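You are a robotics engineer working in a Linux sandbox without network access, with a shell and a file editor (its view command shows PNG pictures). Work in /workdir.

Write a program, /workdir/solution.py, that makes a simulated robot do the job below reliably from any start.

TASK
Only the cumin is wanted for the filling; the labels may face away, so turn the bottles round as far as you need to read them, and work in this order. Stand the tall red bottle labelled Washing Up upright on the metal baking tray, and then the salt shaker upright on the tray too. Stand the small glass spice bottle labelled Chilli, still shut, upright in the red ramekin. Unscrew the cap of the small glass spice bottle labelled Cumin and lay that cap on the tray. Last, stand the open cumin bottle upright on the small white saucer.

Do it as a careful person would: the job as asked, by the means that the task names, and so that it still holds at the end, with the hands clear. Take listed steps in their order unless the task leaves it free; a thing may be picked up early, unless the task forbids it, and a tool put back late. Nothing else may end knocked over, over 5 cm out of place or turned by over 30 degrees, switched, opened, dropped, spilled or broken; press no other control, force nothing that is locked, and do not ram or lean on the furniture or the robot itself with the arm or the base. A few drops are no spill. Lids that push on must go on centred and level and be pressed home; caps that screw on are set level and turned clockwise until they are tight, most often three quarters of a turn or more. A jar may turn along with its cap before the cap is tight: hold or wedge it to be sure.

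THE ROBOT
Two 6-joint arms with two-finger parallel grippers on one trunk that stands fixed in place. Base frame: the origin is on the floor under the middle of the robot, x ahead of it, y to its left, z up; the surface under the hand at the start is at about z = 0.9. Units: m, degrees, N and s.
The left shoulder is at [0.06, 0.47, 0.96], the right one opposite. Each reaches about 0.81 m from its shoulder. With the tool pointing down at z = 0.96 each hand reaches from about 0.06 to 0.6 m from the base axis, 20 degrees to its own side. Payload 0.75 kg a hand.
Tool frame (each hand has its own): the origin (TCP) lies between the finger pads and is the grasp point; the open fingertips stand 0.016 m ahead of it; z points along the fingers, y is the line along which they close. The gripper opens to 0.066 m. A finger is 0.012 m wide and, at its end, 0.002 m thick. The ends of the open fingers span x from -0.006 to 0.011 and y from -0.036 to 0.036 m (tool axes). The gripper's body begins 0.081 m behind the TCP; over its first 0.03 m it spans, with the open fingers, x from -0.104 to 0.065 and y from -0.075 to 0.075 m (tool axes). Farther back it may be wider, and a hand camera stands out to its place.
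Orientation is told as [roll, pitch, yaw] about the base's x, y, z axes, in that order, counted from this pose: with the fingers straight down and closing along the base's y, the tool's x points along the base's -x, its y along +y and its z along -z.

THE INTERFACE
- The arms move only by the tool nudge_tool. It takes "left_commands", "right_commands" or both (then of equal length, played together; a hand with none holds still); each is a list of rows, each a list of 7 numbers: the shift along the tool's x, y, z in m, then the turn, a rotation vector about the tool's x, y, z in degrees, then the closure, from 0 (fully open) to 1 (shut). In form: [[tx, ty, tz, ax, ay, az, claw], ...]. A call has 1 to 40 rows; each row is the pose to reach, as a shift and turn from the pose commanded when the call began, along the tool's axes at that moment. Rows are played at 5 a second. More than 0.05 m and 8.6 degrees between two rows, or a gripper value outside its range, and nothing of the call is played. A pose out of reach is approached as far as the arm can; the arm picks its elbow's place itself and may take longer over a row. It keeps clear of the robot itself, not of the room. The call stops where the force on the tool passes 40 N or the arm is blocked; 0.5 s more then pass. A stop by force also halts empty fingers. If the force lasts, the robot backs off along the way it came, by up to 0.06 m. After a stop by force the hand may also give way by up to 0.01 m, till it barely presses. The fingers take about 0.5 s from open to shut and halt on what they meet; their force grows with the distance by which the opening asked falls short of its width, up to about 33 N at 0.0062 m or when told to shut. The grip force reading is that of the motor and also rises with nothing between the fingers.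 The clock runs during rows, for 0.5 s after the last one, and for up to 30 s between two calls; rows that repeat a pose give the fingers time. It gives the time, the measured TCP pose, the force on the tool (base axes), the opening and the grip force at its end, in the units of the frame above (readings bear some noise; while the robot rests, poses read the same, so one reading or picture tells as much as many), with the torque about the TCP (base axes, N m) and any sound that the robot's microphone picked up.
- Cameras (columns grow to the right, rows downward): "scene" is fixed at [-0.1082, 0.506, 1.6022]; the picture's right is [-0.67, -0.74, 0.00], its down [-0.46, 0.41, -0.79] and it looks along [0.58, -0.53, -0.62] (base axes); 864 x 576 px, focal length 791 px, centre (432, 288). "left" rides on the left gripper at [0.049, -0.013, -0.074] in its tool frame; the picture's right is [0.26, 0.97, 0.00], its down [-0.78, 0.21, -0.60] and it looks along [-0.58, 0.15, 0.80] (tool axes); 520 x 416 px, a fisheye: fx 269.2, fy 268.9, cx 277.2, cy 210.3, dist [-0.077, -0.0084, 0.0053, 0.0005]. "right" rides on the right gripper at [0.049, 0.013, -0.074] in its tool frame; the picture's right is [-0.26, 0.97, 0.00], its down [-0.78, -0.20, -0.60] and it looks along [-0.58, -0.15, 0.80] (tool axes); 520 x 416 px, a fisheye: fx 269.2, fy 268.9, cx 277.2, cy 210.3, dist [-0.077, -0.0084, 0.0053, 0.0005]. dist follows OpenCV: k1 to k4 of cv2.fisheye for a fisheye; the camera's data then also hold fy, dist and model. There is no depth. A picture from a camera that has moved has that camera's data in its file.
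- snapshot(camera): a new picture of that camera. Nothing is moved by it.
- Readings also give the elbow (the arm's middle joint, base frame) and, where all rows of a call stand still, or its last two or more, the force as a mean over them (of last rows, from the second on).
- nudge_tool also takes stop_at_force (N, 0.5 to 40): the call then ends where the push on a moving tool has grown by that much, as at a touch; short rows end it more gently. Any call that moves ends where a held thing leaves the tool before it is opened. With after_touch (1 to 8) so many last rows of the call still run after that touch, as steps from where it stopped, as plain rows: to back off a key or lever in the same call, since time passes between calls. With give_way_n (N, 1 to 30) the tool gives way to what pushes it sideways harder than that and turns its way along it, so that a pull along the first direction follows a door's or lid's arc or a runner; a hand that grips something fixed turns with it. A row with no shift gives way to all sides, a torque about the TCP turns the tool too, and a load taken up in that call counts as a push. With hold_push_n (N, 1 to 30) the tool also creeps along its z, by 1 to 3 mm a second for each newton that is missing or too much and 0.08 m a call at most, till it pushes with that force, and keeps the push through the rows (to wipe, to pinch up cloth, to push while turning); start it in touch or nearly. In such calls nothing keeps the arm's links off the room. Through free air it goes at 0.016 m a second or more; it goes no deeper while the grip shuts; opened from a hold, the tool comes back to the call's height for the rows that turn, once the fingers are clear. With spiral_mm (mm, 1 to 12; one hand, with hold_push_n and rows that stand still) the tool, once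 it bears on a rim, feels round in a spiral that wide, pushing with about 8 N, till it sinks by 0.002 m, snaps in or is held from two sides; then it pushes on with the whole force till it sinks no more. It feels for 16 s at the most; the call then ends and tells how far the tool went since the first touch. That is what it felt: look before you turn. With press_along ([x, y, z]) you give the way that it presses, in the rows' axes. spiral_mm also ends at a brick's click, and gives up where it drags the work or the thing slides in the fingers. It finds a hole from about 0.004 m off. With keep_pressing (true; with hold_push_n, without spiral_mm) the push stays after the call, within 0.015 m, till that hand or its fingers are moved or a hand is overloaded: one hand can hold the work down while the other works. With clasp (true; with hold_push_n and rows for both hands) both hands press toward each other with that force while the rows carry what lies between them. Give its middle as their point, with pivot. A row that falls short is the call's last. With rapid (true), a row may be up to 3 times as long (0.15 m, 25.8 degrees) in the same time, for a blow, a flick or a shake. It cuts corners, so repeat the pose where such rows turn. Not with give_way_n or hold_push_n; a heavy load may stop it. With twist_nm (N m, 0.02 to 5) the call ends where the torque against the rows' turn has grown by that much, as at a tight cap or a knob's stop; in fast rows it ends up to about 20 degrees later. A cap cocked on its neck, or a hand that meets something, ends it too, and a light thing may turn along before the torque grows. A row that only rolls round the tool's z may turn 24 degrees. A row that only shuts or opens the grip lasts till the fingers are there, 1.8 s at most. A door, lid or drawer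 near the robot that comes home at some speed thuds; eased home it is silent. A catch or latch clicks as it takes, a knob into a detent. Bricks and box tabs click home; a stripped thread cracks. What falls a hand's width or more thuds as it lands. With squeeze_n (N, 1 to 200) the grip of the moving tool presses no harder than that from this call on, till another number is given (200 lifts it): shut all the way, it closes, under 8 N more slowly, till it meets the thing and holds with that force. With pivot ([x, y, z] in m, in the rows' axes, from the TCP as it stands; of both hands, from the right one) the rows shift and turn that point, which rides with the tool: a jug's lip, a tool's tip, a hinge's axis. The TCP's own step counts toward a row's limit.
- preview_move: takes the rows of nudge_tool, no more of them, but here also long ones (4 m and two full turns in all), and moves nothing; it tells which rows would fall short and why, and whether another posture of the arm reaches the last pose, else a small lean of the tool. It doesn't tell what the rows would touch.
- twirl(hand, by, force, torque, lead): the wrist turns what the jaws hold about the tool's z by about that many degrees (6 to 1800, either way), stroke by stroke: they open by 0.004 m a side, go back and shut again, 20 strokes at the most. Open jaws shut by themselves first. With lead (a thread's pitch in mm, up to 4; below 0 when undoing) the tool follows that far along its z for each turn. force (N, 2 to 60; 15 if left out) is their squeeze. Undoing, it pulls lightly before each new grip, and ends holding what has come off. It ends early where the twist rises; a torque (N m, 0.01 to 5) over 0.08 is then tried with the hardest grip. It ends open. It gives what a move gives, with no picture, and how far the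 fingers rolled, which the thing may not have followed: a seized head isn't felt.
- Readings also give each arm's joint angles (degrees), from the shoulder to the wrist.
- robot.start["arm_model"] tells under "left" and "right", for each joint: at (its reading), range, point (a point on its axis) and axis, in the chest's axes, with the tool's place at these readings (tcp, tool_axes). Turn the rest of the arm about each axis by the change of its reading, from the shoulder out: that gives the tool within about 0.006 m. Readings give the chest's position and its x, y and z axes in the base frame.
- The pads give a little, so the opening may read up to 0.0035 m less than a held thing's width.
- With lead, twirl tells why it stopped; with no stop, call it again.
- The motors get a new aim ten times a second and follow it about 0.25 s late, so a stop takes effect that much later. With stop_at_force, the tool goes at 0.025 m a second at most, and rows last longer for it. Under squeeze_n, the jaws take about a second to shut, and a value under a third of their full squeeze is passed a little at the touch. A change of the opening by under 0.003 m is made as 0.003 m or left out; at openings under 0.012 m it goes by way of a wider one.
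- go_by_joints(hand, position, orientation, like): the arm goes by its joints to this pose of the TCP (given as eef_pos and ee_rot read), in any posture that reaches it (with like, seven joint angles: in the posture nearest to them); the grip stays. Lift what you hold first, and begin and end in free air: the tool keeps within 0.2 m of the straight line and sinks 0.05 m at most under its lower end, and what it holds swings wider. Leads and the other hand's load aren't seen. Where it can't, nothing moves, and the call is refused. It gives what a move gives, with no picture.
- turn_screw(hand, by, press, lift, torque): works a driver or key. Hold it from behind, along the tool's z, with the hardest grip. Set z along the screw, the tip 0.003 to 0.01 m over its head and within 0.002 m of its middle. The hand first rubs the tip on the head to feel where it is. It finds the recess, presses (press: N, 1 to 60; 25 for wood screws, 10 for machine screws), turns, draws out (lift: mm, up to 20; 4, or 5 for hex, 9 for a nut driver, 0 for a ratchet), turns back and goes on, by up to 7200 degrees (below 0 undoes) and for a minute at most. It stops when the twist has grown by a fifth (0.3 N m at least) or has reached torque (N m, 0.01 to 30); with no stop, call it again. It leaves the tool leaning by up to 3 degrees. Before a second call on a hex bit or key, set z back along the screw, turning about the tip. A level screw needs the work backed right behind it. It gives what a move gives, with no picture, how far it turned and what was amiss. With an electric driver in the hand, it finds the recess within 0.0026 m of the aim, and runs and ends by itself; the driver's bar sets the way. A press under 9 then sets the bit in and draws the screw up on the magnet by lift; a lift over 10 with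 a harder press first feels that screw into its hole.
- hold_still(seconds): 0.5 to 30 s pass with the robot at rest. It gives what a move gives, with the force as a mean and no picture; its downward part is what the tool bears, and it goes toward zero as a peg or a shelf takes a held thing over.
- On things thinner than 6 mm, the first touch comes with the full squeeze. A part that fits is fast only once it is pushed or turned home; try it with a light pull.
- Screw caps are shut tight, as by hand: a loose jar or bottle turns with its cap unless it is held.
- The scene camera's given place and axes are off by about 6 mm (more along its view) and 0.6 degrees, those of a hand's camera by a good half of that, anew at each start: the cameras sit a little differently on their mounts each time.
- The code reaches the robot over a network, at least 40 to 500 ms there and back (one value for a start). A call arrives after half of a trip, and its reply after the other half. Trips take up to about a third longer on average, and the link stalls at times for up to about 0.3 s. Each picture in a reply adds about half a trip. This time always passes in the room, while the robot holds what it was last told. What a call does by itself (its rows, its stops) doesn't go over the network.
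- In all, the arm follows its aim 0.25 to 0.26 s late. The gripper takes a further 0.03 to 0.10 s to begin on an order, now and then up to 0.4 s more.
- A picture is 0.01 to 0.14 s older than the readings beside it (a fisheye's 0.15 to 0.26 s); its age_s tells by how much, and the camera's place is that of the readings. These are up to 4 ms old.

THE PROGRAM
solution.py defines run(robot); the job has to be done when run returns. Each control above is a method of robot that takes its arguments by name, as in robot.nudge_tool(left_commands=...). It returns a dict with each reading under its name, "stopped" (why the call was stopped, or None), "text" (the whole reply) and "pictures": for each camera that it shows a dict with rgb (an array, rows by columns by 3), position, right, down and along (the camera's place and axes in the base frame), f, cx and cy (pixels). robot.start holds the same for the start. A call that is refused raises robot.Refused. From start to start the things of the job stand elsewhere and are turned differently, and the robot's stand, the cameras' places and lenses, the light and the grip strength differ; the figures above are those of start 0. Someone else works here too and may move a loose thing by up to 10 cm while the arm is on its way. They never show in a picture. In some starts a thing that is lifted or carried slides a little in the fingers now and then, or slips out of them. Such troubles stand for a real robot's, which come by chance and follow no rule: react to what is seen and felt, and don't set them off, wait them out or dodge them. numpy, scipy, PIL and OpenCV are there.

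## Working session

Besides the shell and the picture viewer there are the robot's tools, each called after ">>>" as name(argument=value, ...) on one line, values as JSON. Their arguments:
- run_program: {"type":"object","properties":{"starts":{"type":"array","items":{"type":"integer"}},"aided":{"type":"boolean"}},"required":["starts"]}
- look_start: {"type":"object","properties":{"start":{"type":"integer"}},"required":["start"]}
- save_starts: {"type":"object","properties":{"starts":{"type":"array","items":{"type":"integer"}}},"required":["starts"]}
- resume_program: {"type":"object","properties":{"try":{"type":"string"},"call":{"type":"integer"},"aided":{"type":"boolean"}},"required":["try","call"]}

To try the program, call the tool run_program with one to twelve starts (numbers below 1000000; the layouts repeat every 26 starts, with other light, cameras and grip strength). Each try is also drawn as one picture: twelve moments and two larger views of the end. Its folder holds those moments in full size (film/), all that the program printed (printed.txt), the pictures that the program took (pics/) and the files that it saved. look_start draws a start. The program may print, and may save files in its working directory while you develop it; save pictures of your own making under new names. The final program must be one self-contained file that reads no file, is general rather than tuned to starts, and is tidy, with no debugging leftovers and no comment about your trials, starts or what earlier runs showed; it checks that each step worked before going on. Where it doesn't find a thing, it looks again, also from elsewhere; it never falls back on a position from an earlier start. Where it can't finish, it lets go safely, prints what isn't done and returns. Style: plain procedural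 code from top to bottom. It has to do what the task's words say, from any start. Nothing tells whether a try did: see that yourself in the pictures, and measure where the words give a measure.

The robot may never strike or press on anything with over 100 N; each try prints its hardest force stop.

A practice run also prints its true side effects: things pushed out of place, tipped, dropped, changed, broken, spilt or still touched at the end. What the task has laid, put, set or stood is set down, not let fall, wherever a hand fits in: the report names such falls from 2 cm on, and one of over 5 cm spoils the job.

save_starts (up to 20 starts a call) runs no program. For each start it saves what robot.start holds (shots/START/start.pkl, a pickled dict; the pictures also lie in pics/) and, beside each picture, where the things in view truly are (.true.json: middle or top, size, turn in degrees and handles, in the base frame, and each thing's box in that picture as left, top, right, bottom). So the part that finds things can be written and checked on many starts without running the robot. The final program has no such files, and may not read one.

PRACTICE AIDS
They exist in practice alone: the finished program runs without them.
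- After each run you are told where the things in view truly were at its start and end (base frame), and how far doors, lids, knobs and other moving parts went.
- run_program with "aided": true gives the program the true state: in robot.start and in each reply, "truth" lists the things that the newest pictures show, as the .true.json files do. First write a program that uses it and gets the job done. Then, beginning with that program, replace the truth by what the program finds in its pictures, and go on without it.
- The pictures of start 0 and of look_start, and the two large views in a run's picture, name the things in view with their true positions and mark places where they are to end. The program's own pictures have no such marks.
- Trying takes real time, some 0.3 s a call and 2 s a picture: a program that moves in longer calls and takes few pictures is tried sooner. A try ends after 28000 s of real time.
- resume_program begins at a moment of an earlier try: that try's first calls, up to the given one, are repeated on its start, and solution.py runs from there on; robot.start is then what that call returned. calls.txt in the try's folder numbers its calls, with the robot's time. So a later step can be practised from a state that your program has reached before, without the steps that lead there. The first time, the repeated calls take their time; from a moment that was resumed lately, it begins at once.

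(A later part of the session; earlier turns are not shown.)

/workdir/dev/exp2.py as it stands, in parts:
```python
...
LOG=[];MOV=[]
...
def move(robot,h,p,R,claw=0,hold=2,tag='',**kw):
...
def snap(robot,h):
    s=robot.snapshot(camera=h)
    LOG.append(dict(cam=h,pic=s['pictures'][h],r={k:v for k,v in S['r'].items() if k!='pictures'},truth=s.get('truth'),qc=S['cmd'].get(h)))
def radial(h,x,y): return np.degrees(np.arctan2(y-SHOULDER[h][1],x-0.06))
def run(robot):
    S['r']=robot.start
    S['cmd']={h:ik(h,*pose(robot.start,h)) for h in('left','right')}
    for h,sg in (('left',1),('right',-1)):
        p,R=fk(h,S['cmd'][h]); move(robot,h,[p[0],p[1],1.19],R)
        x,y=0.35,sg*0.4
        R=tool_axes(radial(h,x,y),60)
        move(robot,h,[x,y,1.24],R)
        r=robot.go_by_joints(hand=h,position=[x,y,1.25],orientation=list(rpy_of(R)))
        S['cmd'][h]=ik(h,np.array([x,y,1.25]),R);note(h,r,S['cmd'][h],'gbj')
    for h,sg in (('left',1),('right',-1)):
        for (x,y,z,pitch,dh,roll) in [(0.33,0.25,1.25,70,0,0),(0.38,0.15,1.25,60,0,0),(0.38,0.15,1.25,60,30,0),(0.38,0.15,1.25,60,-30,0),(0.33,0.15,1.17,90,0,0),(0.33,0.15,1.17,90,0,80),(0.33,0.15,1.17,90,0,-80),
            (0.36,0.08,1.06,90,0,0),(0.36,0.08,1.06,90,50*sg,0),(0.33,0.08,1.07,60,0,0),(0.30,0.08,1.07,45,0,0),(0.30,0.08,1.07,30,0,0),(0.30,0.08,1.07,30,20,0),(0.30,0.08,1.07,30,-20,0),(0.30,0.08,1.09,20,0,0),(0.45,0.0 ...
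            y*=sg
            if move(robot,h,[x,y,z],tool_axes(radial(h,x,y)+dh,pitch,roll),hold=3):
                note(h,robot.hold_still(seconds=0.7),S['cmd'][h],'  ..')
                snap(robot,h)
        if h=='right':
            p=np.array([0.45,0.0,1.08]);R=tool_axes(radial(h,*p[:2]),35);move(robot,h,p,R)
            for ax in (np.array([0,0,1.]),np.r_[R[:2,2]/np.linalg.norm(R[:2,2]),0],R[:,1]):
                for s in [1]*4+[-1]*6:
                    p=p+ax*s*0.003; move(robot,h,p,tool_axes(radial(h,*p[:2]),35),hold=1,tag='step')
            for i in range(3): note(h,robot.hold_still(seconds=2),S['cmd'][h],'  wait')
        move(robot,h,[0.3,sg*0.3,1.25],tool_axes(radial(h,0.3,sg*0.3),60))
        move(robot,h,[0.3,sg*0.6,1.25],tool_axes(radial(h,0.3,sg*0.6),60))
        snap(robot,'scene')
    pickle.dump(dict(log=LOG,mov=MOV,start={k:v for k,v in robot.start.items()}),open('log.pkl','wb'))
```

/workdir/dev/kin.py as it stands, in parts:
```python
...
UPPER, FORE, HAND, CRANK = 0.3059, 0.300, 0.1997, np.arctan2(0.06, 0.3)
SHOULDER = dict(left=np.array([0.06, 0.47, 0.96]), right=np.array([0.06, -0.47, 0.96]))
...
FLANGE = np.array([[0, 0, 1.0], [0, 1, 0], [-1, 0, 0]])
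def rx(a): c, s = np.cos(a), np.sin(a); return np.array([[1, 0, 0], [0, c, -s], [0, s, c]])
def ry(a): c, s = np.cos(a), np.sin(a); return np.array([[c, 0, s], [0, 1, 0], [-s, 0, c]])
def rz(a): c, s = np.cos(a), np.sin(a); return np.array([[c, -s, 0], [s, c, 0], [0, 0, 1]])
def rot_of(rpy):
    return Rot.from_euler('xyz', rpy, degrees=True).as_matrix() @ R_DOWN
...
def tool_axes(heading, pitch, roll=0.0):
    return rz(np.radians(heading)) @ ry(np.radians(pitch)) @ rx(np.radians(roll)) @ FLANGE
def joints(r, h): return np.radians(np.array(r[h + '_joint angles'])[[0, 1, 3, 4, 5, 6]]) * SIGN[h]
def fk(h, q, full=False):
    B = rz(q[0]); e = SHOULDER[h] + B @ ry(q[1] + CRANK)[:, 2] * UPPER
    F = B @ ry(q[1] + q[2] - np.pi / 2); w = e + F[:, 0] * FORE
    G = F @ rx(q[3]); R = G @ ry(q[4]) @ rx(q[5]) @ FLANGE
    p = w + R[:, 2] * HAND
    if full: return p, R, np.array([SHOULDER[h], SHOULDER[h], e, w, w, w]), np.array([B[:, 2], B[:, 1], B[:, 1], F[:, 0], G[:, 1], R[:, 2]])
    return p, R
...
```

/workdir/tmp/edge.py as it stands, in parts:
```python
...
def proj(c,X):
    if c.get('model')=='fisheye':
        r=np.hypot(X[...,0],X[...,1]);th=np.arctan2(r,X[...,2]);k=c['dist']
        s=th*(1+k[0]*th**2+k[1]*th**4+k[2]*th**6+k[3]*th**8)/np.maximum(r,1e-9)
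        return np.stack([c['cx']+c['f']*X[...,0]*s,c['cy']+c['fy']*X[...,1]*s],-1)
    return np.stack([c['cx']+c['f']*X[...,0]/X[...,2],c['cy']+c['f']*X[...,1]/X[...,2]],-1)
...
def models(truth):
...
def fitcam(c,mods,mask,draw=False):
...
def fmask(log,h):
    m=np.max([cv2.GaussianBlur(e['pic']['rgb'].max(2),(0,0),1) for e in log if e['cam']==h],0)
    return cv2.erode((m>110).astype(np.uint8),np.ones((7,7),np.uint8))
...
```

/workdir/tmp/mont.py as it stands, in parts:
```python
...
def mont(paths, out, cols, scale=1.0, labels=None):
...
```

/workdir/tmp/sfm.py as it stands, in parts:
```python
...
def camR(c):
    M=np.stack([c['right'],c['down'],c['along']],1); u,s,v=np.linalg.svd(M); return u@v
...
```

```bash
cd /workdir; cat > tmp/fitarm.py <<'E'
import sys; sys.path.insert(0,'/workdir/tmp'); sys.path.insert(0,'/workdir/dev')
from edge import *; from kin import *
def grav(h,q):
    p,R,P,A=fk(h,q,True)
    e,w=P[2],P[3]
    m=[(0.8,(P[0]+e)/2+(e-P[0])*.15,1),(0.75,(e+w)/2,2),(0.75,w+R[:,2]*.095-R[:,0]*.02,5)]
    return np.array([sum(mm*np.cross(c-P[j],[0,0,-9.81])@A[j] for mm,c,k in m if k>=j) for j in range(6)])
if __name__=='__main__':
  for run in sys.argv[1:]:
    D=pickle.load(open(run+'/log.pkl','rb'))
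    T={}
    for t in D['start']['truth']+[t for e in D['log'] for t in e['truth']]: T[(t['name'],tuple(np.round(t['centre'],2)))]=t
    mods=models(T.values())
    out=[]
    for h in('left','right'):
        mask=fmask(D['log'],h);V=[]
        for i,e in enumerate(D['log']):
            if e['cam']!=h: continue
            o=fitcam(e['pic'],mods,mask)
            if o is None or o['n']<70 or o['n']<.8*o['N']: continue
            V.append((i,e,o))
        out.append((h,V))
    pickle.dump(out,open(run+'/fits.pkl','wb'))
E
python3 tmp/fitarm.py runs/005_start{1,3,9}
cat > tmp/fitarm2.py <<'E'
from fitarm import *
np.set_printoptions(linewidth=200,suppress=True)
for run in sys.argv[2:]:
  for h,V in pickle.load(open(run+'/fits.pkl','rb')):
    W=[]
    for i,e,o in V:
        r=e['r'];pm=np.array(r[h+'_eef_pos']);Rm=rot_of(r[h+'_ee_rot']);q=joints(r,h);c=e['pic']
        W.append((q,grav(h,q),Rm.T@(c['position']-pm),Rm.T@camR(c),c,o,pm,Rm))
    pc=np.median([w[2] for w in W],0);Rc=Rot.from_matrix([w[3] for w in W]).mean().as_matrix()
    mode=int(sys.argv[1])
    def campose(x,w):
        q,g=w[:2];dq=x[:6].copy()
        if mode>=1: dq=dq+x[12:18]*g/np.array([1,4,3,.3,.6,.15])
        if mode>=2: dq=dq+x[18:24]*np.tanh(g/.03)
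        p,R=fk(h,q+dq);p0,R0=fk(h,q)
        p=p+w[6]-p0;R=R@R0.T@w[7]
        return p+R@(pc+x[6:9]),R@Rc@Rot.from_rotvec(x[9:12]).as_matrix(),dq
    def f(x):
        out=[]
        for w in W:
            p,R,_=campose(x,w);X,U,N=w[5]['E']
            out.append(((proj(w[4],(X-p)@R)-U)*N).sum(1))
        return np.r_[np.concatenate(out),x[:6]/.06,x[6:9]/.003,x[9:12]/.006,x[12:24]/.03]
    s=least_squares(f,np.zeros(24),x_scale=.01);x=s.x
    print(run,h,len(W),'rms %.2f'%np.sqrt(np.mean(s.fun[:-24]**2)),'off',np.round(np.degrees(x[:6]),2),'cam',np.round(x[6:9]*1e3,1),np.round(np.degrees(x[9:12]),2),'flex',np.round(np.degrees(x[12:18]),2),'play',np.round(np.degrees(x[18:24]),2))
    if run==sys.argv[2]:
      for w in W:
        p,R,_=campose(x,w);o=w[5]
        print('    ',np.round(np.degrees(w[0])),np.round(w[1],2),'res',np.round((o['p']-p)*1e3,1),np.round(w[7].T@Rot.from_matrix(o['R']@R.T).as_rotvec(degrees=True),2),o['n'])
E
cd tmp; python3 fitarm2.py 0 ../runs/005_start{9,1,3} ; python3 fitarm2.py 1 ../runs/005_start{9,1,3} | grep -v '^  '; python3 fitarm2.py 2 ../runs/005_start{9,1,3}| grep -v '^  '
```

```text
../runs/005_start9 left 19 rms 0.65 off [-1.36 -0.21  0.44  3.13 -1.41 -1.89] cam [-0.4 -2.7 -2.6] [-0.07  0.11  0.09] flex [0. 0. 0. 0. 0. 0.] play [0. 0. 0. 0. 0. 0.]
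     [-39.  -4.  60.  -0. 105.  -0.] [ 0.    3.82  3.1   0.    0.37 -0.  ] res [-2.3  1.1 -1.2] [-0.06 -0.32 -0.09] 204
     [-45.  11.  44.  -0.  97.   0.] [ 0.    5.41  3.15  0.    0.46 -0.  ] res [-1.3 -0.5 -0.4] [-0.18 -0.12 -0.02] 218
     [-53.  16.  36.  18. 104. -29.] [ 0.    5.71  2.96 -0.23  0.41  0.  ] res [-1.9 -0.4  0.6] [-0.13 -0.13 -0.09] 193
     [-37.  16.  36. -18. 104.  29.] [ 0.    5.77  2.98  0.23  0.4  -0.  ] res [-1.9 -1.5  0. ] [-0.38  0.11 -0.1 ] 169
     [-50.  20.  41.  -0. 119.  -0.] [ 0.    6.16  3.04 -0.    0.15  0.  ] res [-1.1 -0.4  0.9] [ 0.08  0.03 -0.2 ] 171
     [-50.  20.  41.   0. 119.  80.] [ 0.    6.1   2.92  0.12  0.02 -0.  ] res [ 1.2 -0.8 -0.4] [ 0.21 -0.26 -0.24] 115
     [-50.  20.  41.  -0. 120. -80.] [ 0.    6.11  2.92 -0.13  0.01  0.  ] res [-2.5 -1.9  2.1] [-0.01 -0.18 -0.36] 150
     [-52.  30.  47.  -0. 103.  -0.] [ 0.    7.38  3.37 -0.    0.14  0.  ] res [ 0.5 -0.3  0.1] [ 0.16  0.12 -0.11] 139
     [-52.  30.  48.  -0. 103. -50.] [ 0.    7.34  3.32 -0.11  0.08  0.  ] res [-0.5 -0.6 -0.5] [ 0.09 -0.12 -0.24] 135
     [-55.   5.  90.   0.  58.  -0.] [ 0.    5.46  3.75 -0.    0.45  0.  ] res [ 0.3 -1.   0.3] [ 0.05  0.19 -0.02] 118
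     [-58.  -5. 108.  -0.  35.   1.] [0.   4.44 3.82 0.   0.58 0.  ] res [ 0.6 -1.3 -0.6] [-0.17  0.05  0.01] 130
     [-58.  -9. 120.  -0.  12.   1.] [0.   3.98 3.77 0.   0.67 0.  ] res [-0.2 -1.7  0.7] [-0.19  0.22  0.05] 120
     [-69.  -8. 117.  62.  30. -75.] [ 0.    4.05  3.7  -0.33  0.17  0.  ] res [-0.5 -1.1 -0.4] [-0.2  -0.01  0.06] 147
     [-47.  -8. 117. -61.  31.  74.] [ 0.    4.08  3.7   0.33  0.18 -0.  ] res [ 0.6 -2.5  0.7] [-0.13  0.28 -0.05] 94
     [-58. -11. 124. -17.  -1.  16.] [ 0.    3.75  3.76 -0.    0.67 -0.  ] res [ 1.2 -0.9 -0.2] [-0.38  0.31  0.15] 118
     [-47.  11.  90.  -0.  25.  -0.] [0.   6.19 3.91 0.   0.65 0.  ] res [-2.3  0.2 -2.9] [-0.36 -0.64  0.24] 79
     [-44.  24.  63.  -0.  35. 150.] [0.   7.3  3.84 0.07 0.53 0.06] res [ 1.2 -4.3  3. ] [ 0.79 -0.41  0.41] 103
     [-47.  -0.  91.  -0.  41. 150.] [0.   4.92 3.74 0.08 0.43 0.06] res [-1.  -2.5  1.1] [ 0.54 -0.1  -0.07] 135
     [-48.  16.  47.  -0.  88.   0.] [0.   6.18 3.42 0.   0.47 0.  ] res [-1.1 -0.4 -0.3] [-0.23 -0.11 -0.05] 174
../runs/005_start9 right 19 rms 1.10 off [ 0.02  0.63 -0.25 -1.61  1.74 -0.62] cam [ 0.8 -4.8  1. ] [0.08 0.1  0.48] flex [0. 0. 0. 0. 0. 0.] play [0. 0. 0. 0. 0. 0.]
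     [ 39.  -5.  60.   0. 105.   0.] [ 0.    3.79  3.1  -0.    0.37  0.  ] res [-3.9  4.   1.1] [ 0.78 -0.02 -0.28] 121
     [45. 10. 44. -0. 97. -0.] [ 0.    5.39  3.16  0.    0.47 -0.  ] res [-1.6  2.   0.8] [ 0.35  0.01 -0.48] 167
     [ 37.  15.  37.  18. 104. -29.] [ 0.    5.7   2.98 -0.23  0.41  0.  ] res [ 0.1 -0.   0.9] [-0.04  0.02 -0.37] 208
     [ 53.  16.  36. -18. 104.  29.] [ 0.    5.75  2.96  0.22  0.41 -0.  ] res [ 1.1  0.7 -0.5] [ 0.08 -0.04 -0.26] 171
     [ 50.  20.  41.  -0. 119.   0.] [ 0.    6.19  3.03  0.    0.14 -0.  ] res [ 1.  -0.1  0.2] [ 0.25 -0.06 -0.4 ] 203
     [ 50.  21.  41.   0. 119. -80.] [ 0.    6.13  2.93 -0.13  0.01  0.  ] res [-1.2  1.2  0.7] [ 0.13  0.54 -0.02] 137
     [ 52.  30.  47.   0. 104.  -0.] [ 0.    7.37  3.37 -0.    0.14  0.  ] res [1.6 0.4 1.6] [ 0.24  0.07 -0.37] 195
     [ 52.  30.  48.   0. 103.  50.] [ 0.    7.33  3.32  0.11  0.09 -0.  ] res [ 0.4  5.7 -0. ] [ 1.21 -0.47  0.17] 83
     [55.  5. 89.  0. 58.  0.] [0.   5.48 3.75 0.   0.45 0.  ] res [ 1.8 -1.2 -0.9] [-0.16 -0.01 -0.37] 178
     [ 58.  -5. 108.  -0.  35.   0.] [ 0.    4.45  3.82  0.    0.58 -0.  ] res [ 1.8 -0.7 -1.9] [-0.04  0.06 -0.26] 177
     [ 58.  -9. 120.   1.  12.  -1.] [ 0.    3.98  3.77 -0.    0.67 -0.  ] res [ 1.3 -0.7 -2.6] [-0.29 -0.03 -0.23] 163
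     [ 47.  -8. 117.  62.  30. -75.] [ 0.    4.07  3.7  -0.33  0.17  0.  ] res [-0.1 -0.7 -0.3] [-0.25 -0.03 -0.23] 163
     [ 70.  -7. 117. -62.  31.  75.] [ 0.    4.12  3.69  0.34  0.16 -0.  ] res [ 3.3 -0.8 -2.3] [ 0.13 -0.23 -0.12] 184
     [ 58. -11. 124. -14.  -0.  14.] [ 0.    3.75  3.76 -0.    0.68 -0.  ] res [-2.5  0.7 -3.8] [ 0.27 -0.14  0.14] 146
     [47. 11. 90.  0. 25. -1.] [ 0.    6.2   3.91 -0.    0.65 -0.  ] res [ 2.4 -0.1  1.5] [-0.29  0.25 -0.41] 158
     [44. 24. 74.  0. 24. -0.] [ 0.    7.42  3.96 -0.    0.67 -0.  ] res [ 2.3  1.2 -1.5] [-0.55 -0.33  0.02] 121
     [ 44.  24.  63.   0.  35. 150.] [0.   7.29 3.83 0.07 0.53 0.06] res [ 5.7 -4.   1.1] [1.02 0.49 0.65] 156
     [ 47.   0.  91.  -0.  41. 150.] [0.   4.96 3.75 0.07 0.43 0.05] res [ 4.  -1.2 -0.2] [ 0.64  0.06 -0.02] 149
     [47. 16. 47.  0. 88.  0.] [0.   6.19 3.42 0.   0.47 0.  ] res [-0.4  0.6  0.6] [ 0.11 -0.01 -0.36] 142
../runs/005_start1 left 19 rms 0.72 off [-1.16  0.44 -0.11  3.1  -0.18 -1.  ] cam [-0.1 -0.2  0.2] [-0.01  0.17  0.01] flex [0. 0. 0. 0. 0. 0.] play [0. 0. 0. 0. 0. 0.]
../runs/005_start1 right 20 rms 0.91 off [ 0.96 -0.25  0.49 -1.65 -1.7  -2.02] cam [ 1.4 -1.2  8.9] [-0.33 -0.03 -0.09] flex [0. 0. 0. 0. 0. 0.] play [0. 0. 0. 0. 0. 0.]
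../runs/005_start3 left 19 rms 0.54 off [ 0.34 -0.11 -0.12 -1.13  0.32 -0.29] cam [-0.2 -0.8  0.2] [0.35 0.32 0.22] flex [0. 0. 0. 0. 0. 0.] play [0. 0. 0. 0. 0. 0.]
../runs/005_start3 right 20 rms 0.80 off [ 0.32  0.1   0.26 -1.43  0.05 -4.57] cam [-0.1 -0.5  0.9] [0.3  0.45 0.11] flex [0. 0. 0. 0. 0. 0.] play [0. 0. 0. 0. 0. 0.]
../runs/005_start9 left 19 rms 0.64 off [-1.35 -0.3   0.29  3.13 -1.4  -1.89] cam [-0.5 -2.8 -2.3] [-0.06  0.11  0.12] flex [-0.    0.03  0.15  0.03  0.01 -0.47] play [0. 0. 0. 0. 0. 0.]
../runs/005_start9 right 19 rms 0.79 off [ 0.02  1.62 -1.44 -1.61  2.08 -0.52] cam [ 1.2 -5.   1.1] [0.03 0.22 0.28] flex [ 0.   -0.48  0.58 -0.1  -0.05 -0.14] play [0. 0. 0. 0. 0. 0.]
../runs/005_start1 left 19 rms 0.62 off [-1.12  0.96 -0.89  3.04  0.05 -1.03] cam [ 0.1 -0.3 -0.3] [0.04 0.15 0.08] flex [-0.   -0.24  0.45 -0.16 -0.21 -0.01] play [0. 0. 0. 0. 0. 0.]
../runs/005_start1 right 20 rms 0.81 off [ 0.97 -1.08  1.33 -1.67 -2.04 -1.99] cam [ 0.7 -1.4 10.2] [-0.27 -0.01 -0.04] flex [-0.    0.29 -0.28  0.14  0.2   0.14] play [0. 0. 0. 0. 0. 0.]
../runs/005_start3 left 19 rms 0.51 off [ 0.32 -0.35  0.08 -1.11  0.22 -0.34] cam [-0.2 -0.7  0.1] [0.34 0.31 0.21] flex [ 0.    0.13 -0.1   0.02  0.05  0.23] play [0. 0. 0. 0. 0. 0.]
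../runs/005_start3 right 20 rms 0.66 off [ 0.3   0.44 -0.5  -1.44  0.21 -4.7 ] cam [-0.5 -0.1  1.3] [0.34 0.39 0.06] flex [ 0.   -0.22  0.53 -0.06 -0.05  1.45] play [0. 0. 0. 0. 0. 0.]
../runs/005_start9 left 19 rms 0.64 off [-1.35 -0.2   0.27  3.14 -1.42 -1.88] cam [-0.4 -2.8 -2.4] [-0.08  0.1   0.11] flex [ 0.    0.01  0.1  -0.01  0.    3.38] play [-0.   -0.05  0.07  0.03  0.03 -1.62]
../runs/005_start9 right 19 rms 0.79 off [ 0.01  1.28 -1.14 -1.61  2.13 -0.53] cam [ 1.1 -4.9  1.2] [0.04 0.21 0.28] flex [ 0.   -0.48  0.59 -0.19 -0.04 -0.01] play [ 0.    0.32 -0.28  0.07 -0.08 -0.07]
../runs/005_start1 left 19 rms 0.61 off [-1.11  0.79 -0.73  3.04  0.02 -1.01] cam [ 0.2 -0.4 -0.3] [0.03 0.15 0.08] flex [ 0.   -0.24  0.44 -0.06 -0.23  2.42] play [-0.    0.2  -0.18 -0.08  0.07 -0.98]
../runs/005_start1 right 20 rms 0.81 off [ 0.97 -0.86  1.08 -1.67 -2.08 -1.99] cam [ 0.8 -1.4 10.3] [-0.28 -0.01 -0.04] flex [-0.    0.29 -0.3   0.13  0.2  -0.74] play [ 0.   -0.22  0.27  0.    0.05  0.37]
../runs/005_start3 left 19 rms 0.51 off [ 0.32 -0.29  0.02 -1.11  0.33 -0.32] cam [-0.2 -0.7  0.1] [0.35 0.31 0.21] flex [-0.    0.14 -0.05  0.08  0.07  2.43] play [ 0.   -0.07  0.   -0.05 -0.11 -0.89]
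../runs/005_start3 right 20 rms 0.65 off [ 0.28  0.34 -0.38 -1.43  0.27 -4.71] cam [-0.5 -0.   1.3] [0.35 0.39 0.05] flex [-0.   -0.22  0.53 -0.21 -0.03  6.06] play [ 0.    0.08 -0.09  0.11 -0.1  -1.95]
```

```bash
cd /workdir/tmp; cat > fitarm3.py <<'E'
from fitarm import *
np.set_printoptions(linewidth=200,suppress=True)
def fkx(h,q,x):
    rv=lambda v:Rot.from_rotvec(v).as_matrix()
    B=rv([x['bt'][0],x['bt'][1],0])@rz(q[0]); U=B@rx(x['tw'][0])@ry(q[1]+CRANK); e=SHOULDER[h]+x['bp']+U[:,2]*(UPPER+x['ln'][0])
    F=U@rx(x['tw'][1])@rz(x['tw'][2])@ry(q[2]-CRANK-np.pi/2); w=e+F[:,0]*(FORE+x['ln'][1])
    R=F@rz(x['tw'][3])@rx(q[3])@ry(q[4])@rz(x['tw'][4])@rx(q[5])@FLANGE
    return w+R[:,2]*HAND,R
G=dict(off=(6,.06),cp=(3,.004),cr=(3,.006),bt=(2,.01),bp=(3,.005),ln=(2,.003),tw=(5,.01),flex=(6,.02),dirn=(6,.01),lens=(4,.01))
for run in sys.argv[1:]:
  MOV=pickle.load(open(run+'/log.pkl','rb'))['mov']
  for h,V in pickle.load(open(run+'/fits.pkl','rb')):
    W=[]
    for i,e,o in V:
        r=e['r'];pm=np.array(r[h+'_eef_pos']);Rm=rot_of(r[h+'_ee_rot']);q=joints(r,h);c=e['pic']
        k=[j for j,m in enumerate(MOV) if m['r']['time']==r['time']][0];prev=[m for m in MOV[:k-1] if m['h']==h][-1]
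        W.append((q,grav(h,q),Rm.T@(c['position']-pm),Rm.T@camR(c),c,o,pm,Rm,np.tanh((q-prev['q'])/.01)))
    pc=np.median([w[2] for w in W],0);Rc=Rot.from_matrix([w[3] for w in W]).mean().as_matrix()
    for extra in [[],['bt'],['bp'],['ln'],['tw'],['flex'],['dirn'],['lens'],['bt','bp','ln','tw','flex']]:
        use=['off','cp','cr']+extra
        def unpack(v):
            x={k:np.zeros(n) for k,(n,s) in G.items()};i=0
            for k in use: x[k]=v[i:i+G[k][0]]*G[k][1];i+=G[k][0]
            return x
        def f(v):
            out=[];x=unpack(v)
            for w in W:
                q,g=w[:2];p,R=fkx(h,q+x['off']+x['flex']*g/np.array([1,4,3,.3,.6,.15])+x['dirn']*w[8],x);p0,R0=fk(h,q)
                p=p+w[6]-p0;R=R@R0.T@w[7]
                p,R=p+R@(pc+x['cp']),R@Rc@Rot.from_rotvec(x['cr']).as_matrix()
                X,U,N=w[5]['E'];c=dict(w[4]);L=x['lens'];c['f']*=1+L[0];c['fy']*=1+L[1];c['cx']+=L[2]*270;c['cy']+=L[3]*270
                out.append(((proj(c,(X-p)@R)-U)*N).sum(1))
            return np.r_[np.concatenate(out),v]
        n=sum(G[k][0] for k in use)
        s=least_squares(f,np.zeros(n));x=unpack(s.x)
        print(run,h,'rms %.2f'%np.sqrt(np.mean(s.fun[:-n]**2)),{k:np.round(x[k]*(1e3 if k in('bp','ln','cp','lens') else 57.3),2).tolist() for k in extra})
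E
python3 fitarm3.py ../runs/005_start{9,1,3}
```

```text
../runs/005_start9 left rms 0.65 {}
../runs/005_start9 left rms 0.62 {'bt': [0.29, -0.11]}
../runs/005_start9 left rms 0.56 {'bp': [-3.11, -3.2, 0.22]}
../runs/005_start9 left rms 0.65 {'ln': [-0.11, 0.08]}
../runs/005_start9 left rms 0.60 {'tw': [0.17, -0.24, 0.31, 0.14, 0.03]}
../runs/005_start9 left rms 0.64 {'flex': [-0.0, 0.03, 0.15, 0.03, 0.01, -0.47]}
../runs/005_start9 left rms 0.64 {'dirn': [0.01, 0.01, 0.03, -0.01, 0.03, -0.0]}
../runs/005_start9 left rms 0.64 {'lens': [-1.26, -4.1, -0.6, -4.19]}
../runs/005_start9 left rms 0.51 {'bt': [0.31, -0.3], 'bp': [-4.86, -3.04, -1.07], 'ln': [1.56, 0.05], 'tw': [-0.3, 0.1, -0.12, -0.1, 0.07], 'flex': [-0.0, 0.02, 0.15, 0.01, -0.03, 0.23]}
../runs/005_start9 right rms 1.10 {}
../runs/005_start9 right rms 1.04 {'bt': [-0.65, -0.3]}
../runs/005_start9 right rms 0.60 {'bp': [8.37, 0.42, -3.28]}
../runs/005_start9 right rms 0.79 {'ln': [0.44, 4.17]}
../runs/005_start9 right rms 1.00 {'tw': [-0.04, -0.4, 0.29, 0.49, 0.14]}
../runs/005_start9 right rms 0.79 {'flex': [0.0, -0.48, 0.58, -0.1, -0.05, -0.14]}
../runs/005_start9 right rms 0.85 {'dirn': [-0.1, -0.16, -0.02, -0.03, 0.05, -0.09]}
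../runs/005_start9 right rms 1.09 {'lens': [-4.84, -4.88, 0.78, -1.58]}
../runs/005_start9 right rms 0.53 {'bt': [0.16, -0.29], 'bp': [9.34, -3.45, -3.25], 'ln': [-0.42, 0.79], 'tw': [-0.14, 0.17, -0.05, -0.08, 0.11], 'flex': [0.0, -0.11, -0.08, -0.05, -0.0, 0.74]}
../runs/005_start1 left rms 0.72 {}
../runs/005_start1 left rms 0.59 {'bt': [0.42, -0.36]}
../runs/005_start1 left rms 0.55 {'bp': [-0.29, -4.82, 1.74]}
../runs/005_start1 left rms 0.62 {'ln': [1.06, 1.58]}
../runs/005_start1 left rms 0.63 {'tw': [0.55, -0.18, 0.19, -0.09, 0.01]}
../runs/005_start1 left rms 0.62 {'flex': [-0.0, -0.24, 0.44, -0.16, -0.21, -0.01]}
../runs/005_start1 left rms 0.70 {'dirn': [-0.02, -0.06, -0.03, 0.02, -0.0, -0.01]}
../runs/005_start1 left rms 0.68 {'lens': [-3.13, -6.78, 1.51, -6.9]}
../runs/005_start1 left rms 0.49 {'bt': [0.48, -0.23], 'bp': [-0.69, -4.53, -0.14], 'ln': [0.16, 0.14], 'tw': [-0.15, 0.1, -0.22, -0.08, 0.04], 'flex': [-0.0, 0.06, 0.08, -0.06, -0.1, 0.51]}
../runs/005_start1 right rms 0.91 {}
../runs/005_start1 right rms 0.91 {'bt': [-0.27, 0.05]}
../runs/005_start1 right rms 0.66 {'bp': [-5.74, 0.85, -3.41]}
../runs/005_start1 right rms 0.76 {'ln': [-3.34, -1.4]}
../runs/005_start1 right rms 0.84 {'tw': [-0.48, 0.29, -0.21, -0.19, 0.06]}
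../runs/005_start1 right rms 0.81 {'flex': [-0.0, 0.29, -0.28, 0.14, 0.21, 0.14]}
../runs/005_start1 right rms 0.80 {'dirn': [0.09, 0.08, 0.02, 0.03, -0.04, 0.09]}
../runs/005_start1 right rms 0.91 {'lens': [1.15, 1.44, 0.92, -3.3]}
../runs/005_start1 right rms 0.58 {'bt': [-0.2, -0.53], 'bp': [-7.91, -0.27, -4.11], 'ln': [0.76, -0.23], 'tw': [-0.0, -0.15, 0.2, 0.16, 0.0], 'flex': [0.0, -0.05, 0.27, -0.07, -0.07, 0.31]}
../runs/005_start3 left rms 0.54 {}
../runs/005_start3 left rms 0.54 {'bt': [0.09, 0.12]}
../runs/005_start3 left rms 0.49 {'bp': [-1.43, 0.73, 0.31]}
../runs/005_start3 left rms 0.52 {'ln': [-0.48, -0.63]}
../runs/005_start3 left rms 0.54 {'tw': [-0.02, -0.07, 0.09, 0.05, 0.0]}
../runs/005_start3 left rms 0.51 {'flex': [0.0, 0.13, -0.1, 0.02, 0.05, 0.22]}
../runs/005_start3 left rms 0.50 {'dirn': [0.04, 0.05, 0.04, 0.02, -0.01, 0.04]}
../runs/005_start3 left rms 0.54 {'lens': [1.47, 1.59, 1.06, 1.19]}
../runs/005_start3 left rms 0.47 {'bt': [0.37, 0.2], 'bp': [-3.17, 3.51, -1.31], 'ln': [2.13, 0.48], 'tw': [-0.02, 0.0, 0.03, 0.04, 0.0], 'flex': [-0.0, -0.14, 0.05, -0.1, -0.03, 0.2]}
../runs/005_start3 right rms 0.80 {}
../runs/005_start3 right rms 0.74 {'bt': [-0.13, -0.58]}
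../runs/005_start3 right rms 0.67 {'bp': [2.74, 1.1, -2.92]}
../runs/005_start3 right rms 0.70 {'ln': [-0.97, 2.35]}
../runs/005_start3 right rms 0.77 {'tw': [-0.14, -0.25, 0.47, 0.17, 0.1]}
../runs/005_start3 right rms 0.66 {'flex': [0.0, -0.22, 0.53, -0.06, -0.05, 1.45]}
../runs/005_start3 right rms 0.72 {'dirn': [-0.02, -0.08, -0.01, 0.02, 0.02, 0.08]}
../runs/005_start3 right rms 0.79 {'lens': [-1.81, -1.83, 0.4, -0.56]}
../runs/005_start3 right rms 0.57 {'bt': [-0.03, -0.17], 'bp': [2.07, -2.78, -4.33], 'ln': [0.13, 0.46], 'tw': [-0.08, -0.04, 0.3, -0.05, 0.07], 'flex': [0.0, -0.21, 0.55, -0.13, -0.21, 1.77]}
```

```bash
cd /workdir/tmp; cat > fric.py <<'E'
from fitarm import *
import matplotlib
E
python3 -c "import matplotlib" ; cat > plot.py <<'E'
import numpy as np, cv2
def scatter(series,w=620,h=420,title='',lines=False):
    im=np.full((h,w,3),255,np.uint8)
    X=np.concatenate([np.ravel(s[0]) for s in series]);Y=np.concatenate([np.ravel(s[1]) for s in series])
    x0,x1,y0,y1=X.min(),X.max()+1e-9,Y.min(),Y.max()+1e-9
    fx=lambda x:int(50+(x-x0)/(x1-x0)*(w-70));fy=lambda y:int(h-30-(y-y0)/(y1-y0)*(h-55))
    for t in np.linspace(x0,x1,6): cv2.line(im,(fx(t),20),(fx(t),h-30),(225,225,225));cv2.putText(im,'%.3g'%t,(fx(t)-15,h-12),0,.4,(0,0,0))
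    for t in np.linspace(y0,y1,6): cv2.line(im,(50,fy(t)),(w-20,fy(t)),(225,225,225));cv2.putText(im,'%.3g'%t,(2,fy(t)+4),0,.4,(0,0,0))
    C=[(0,0,255),(255,0,0),(0,160,0),(0,160,255),(200,0,200),(0,0,0)]
    for k,s in enumerate(series):
        P=[(fx(x),fy(y)) for x,y in zip(s[0],s[1])]
        for p in P: cv2.circle(im,p,2,C[k%6],-1)
        if lines and len(P)>1: cv2.polylines(im,[np.int32(P)],False,C[k%6])
    cv2.putText(im,title,(60,14),0,.5,(0,0,0));return im
E
cat > fric.py <<'E'
from fitarm import *; from plot import *; from mont import mont
rows=[]
for run in sys.argv[1:]:
  M=pickle.load(open(run+'/log.pkl','rb'))['mov']
  for h in('left','right'):
    m=[x for x in M if x['h']==h and x['tag'] not in('  ..','  wait')]
    for a,b in zip(m,m[1:]):
        rows.append((np.degrees(b['q']-a['q']),np.degrees(b['q']-b['qc']),grav(h,b['q']),h=='left'))
D,E,G=[np.array([r[i] for r in rows]) for i in range(3)];L=np.array([r[3] for r in rows])
ims=[]
for j in range(6):
    ok=abs(E[:,j])<4
    S=[(G[k,j] if j else D[k,j],E[k,j]) for k in (ok&(D[:,j]>1.5)&L,ok&(D[:,j]<-1.5)&L,ok&(D[:,j]>1.5)&~L,ok&(D[:,j]<-1.5)&~L)]
    ims.append(scatter(S,title=f'joint {j+1} red L+ blue L- green R+ orange R-'))
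    for nm,k in(('+',ok&(D[:,j]>1.5)),('-',ok&(D[:,j]<-1.5))):
        c=np.polyfit(G[k,j]+1e-6*np.random.rand(k.sum()),E[k,j],1 if j else 0);print(j,nm,k.sum(),np.round(c,3),'sd',np.std(E[k,j]-np.polyval(c,G[k,j])).round(2))
mont(ims,'a.png',3,1,['']*6)
E
python3 fric.py ../runs/005_start{9,1,3}
```

```text
0 + 50 [-0.145] sd 0.22
0 - 55 [0.069] sd 0.29
1 + 54 [ 0.14  -0.554] sd 0.25
1 - 48 [0.331 0.497] sd 0.28
2 + 57 [-0.145  0.425] sd 0.3
2 - 56 [0.071 0.556] sd 0.42
3 + 24 [1.104 0.025] sd 0.15
3 - 12 [ 1.31  -0.025] sd 0.22
4 + 57 [ 0.264 -0.287] sd 0.27
4 - 45 [0.309 0.259] sd 0.24
5 + 38 [ 1.647 -0.252] sd 0.21
5 - 43 [9.478 0.104] sd 0.25Traceback (most recent call last):
  File "<string>", line 1, in <module>
    import matplotlib
ModuleNotFoundError: No module named 'matplotlib'
```

View /workdir/tmp/a.png

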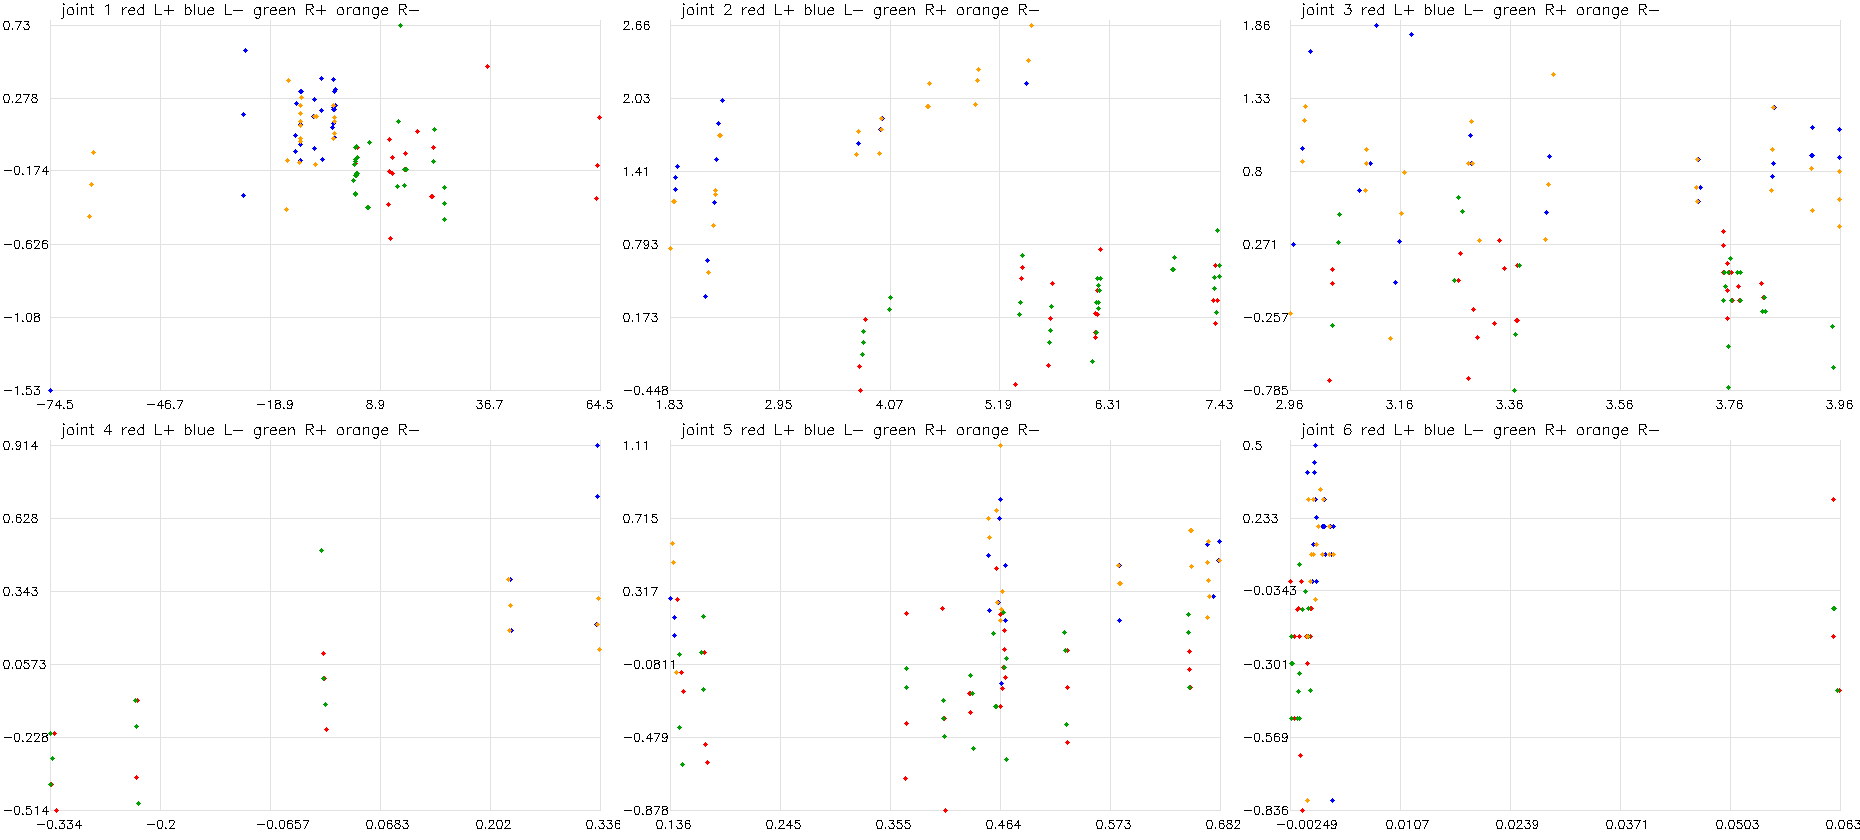

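```bash
cd /workdir; python3 - <<'E'
s=open('dev/exp2.py').read()
s=s[:s.index("    for h,sg in (('left',1),('right',-1)):\n        for (x")]
s+='''
    move(robot,'left',[-0.1,0.8,1.25],tool_axes(radial('left',-0.1,0.8),60))
    h='right'
    x,y=0.38,-0.68
    for roll in (0,45,90,135,-45,-90,-135):
        move(robot,h,[x,y,1.19],tool_axes(90,90,roll+90),hold=4)
        snap(robot,'scene')
    move(robot,h,[0.3,-0.8,1.3],tool_axes(-70,5,0),hold=4);snap(robot,'scene')
    for h,sg in (('left',1),('right',-1)):
        x,y=0.42,sg*0.3
        for claw in (0,0.25,0.5,0.75,1,0):
            move(robot,h,[x,y,1.3],tool_axes(radial(h,x,y),10,0),claw=claw,hold=5)
            snap(robot,h)
    pickle.dump(dict(log=LOG,mov=MOV,start={k:v for k,v in robot.start.items()}),open('log.pkl','wb'))
'''
open('dev/exp3.py','w').write(s)
E
cat dev/kin.py dev/exp3.py > solution.py
```

```text
(no output)
```

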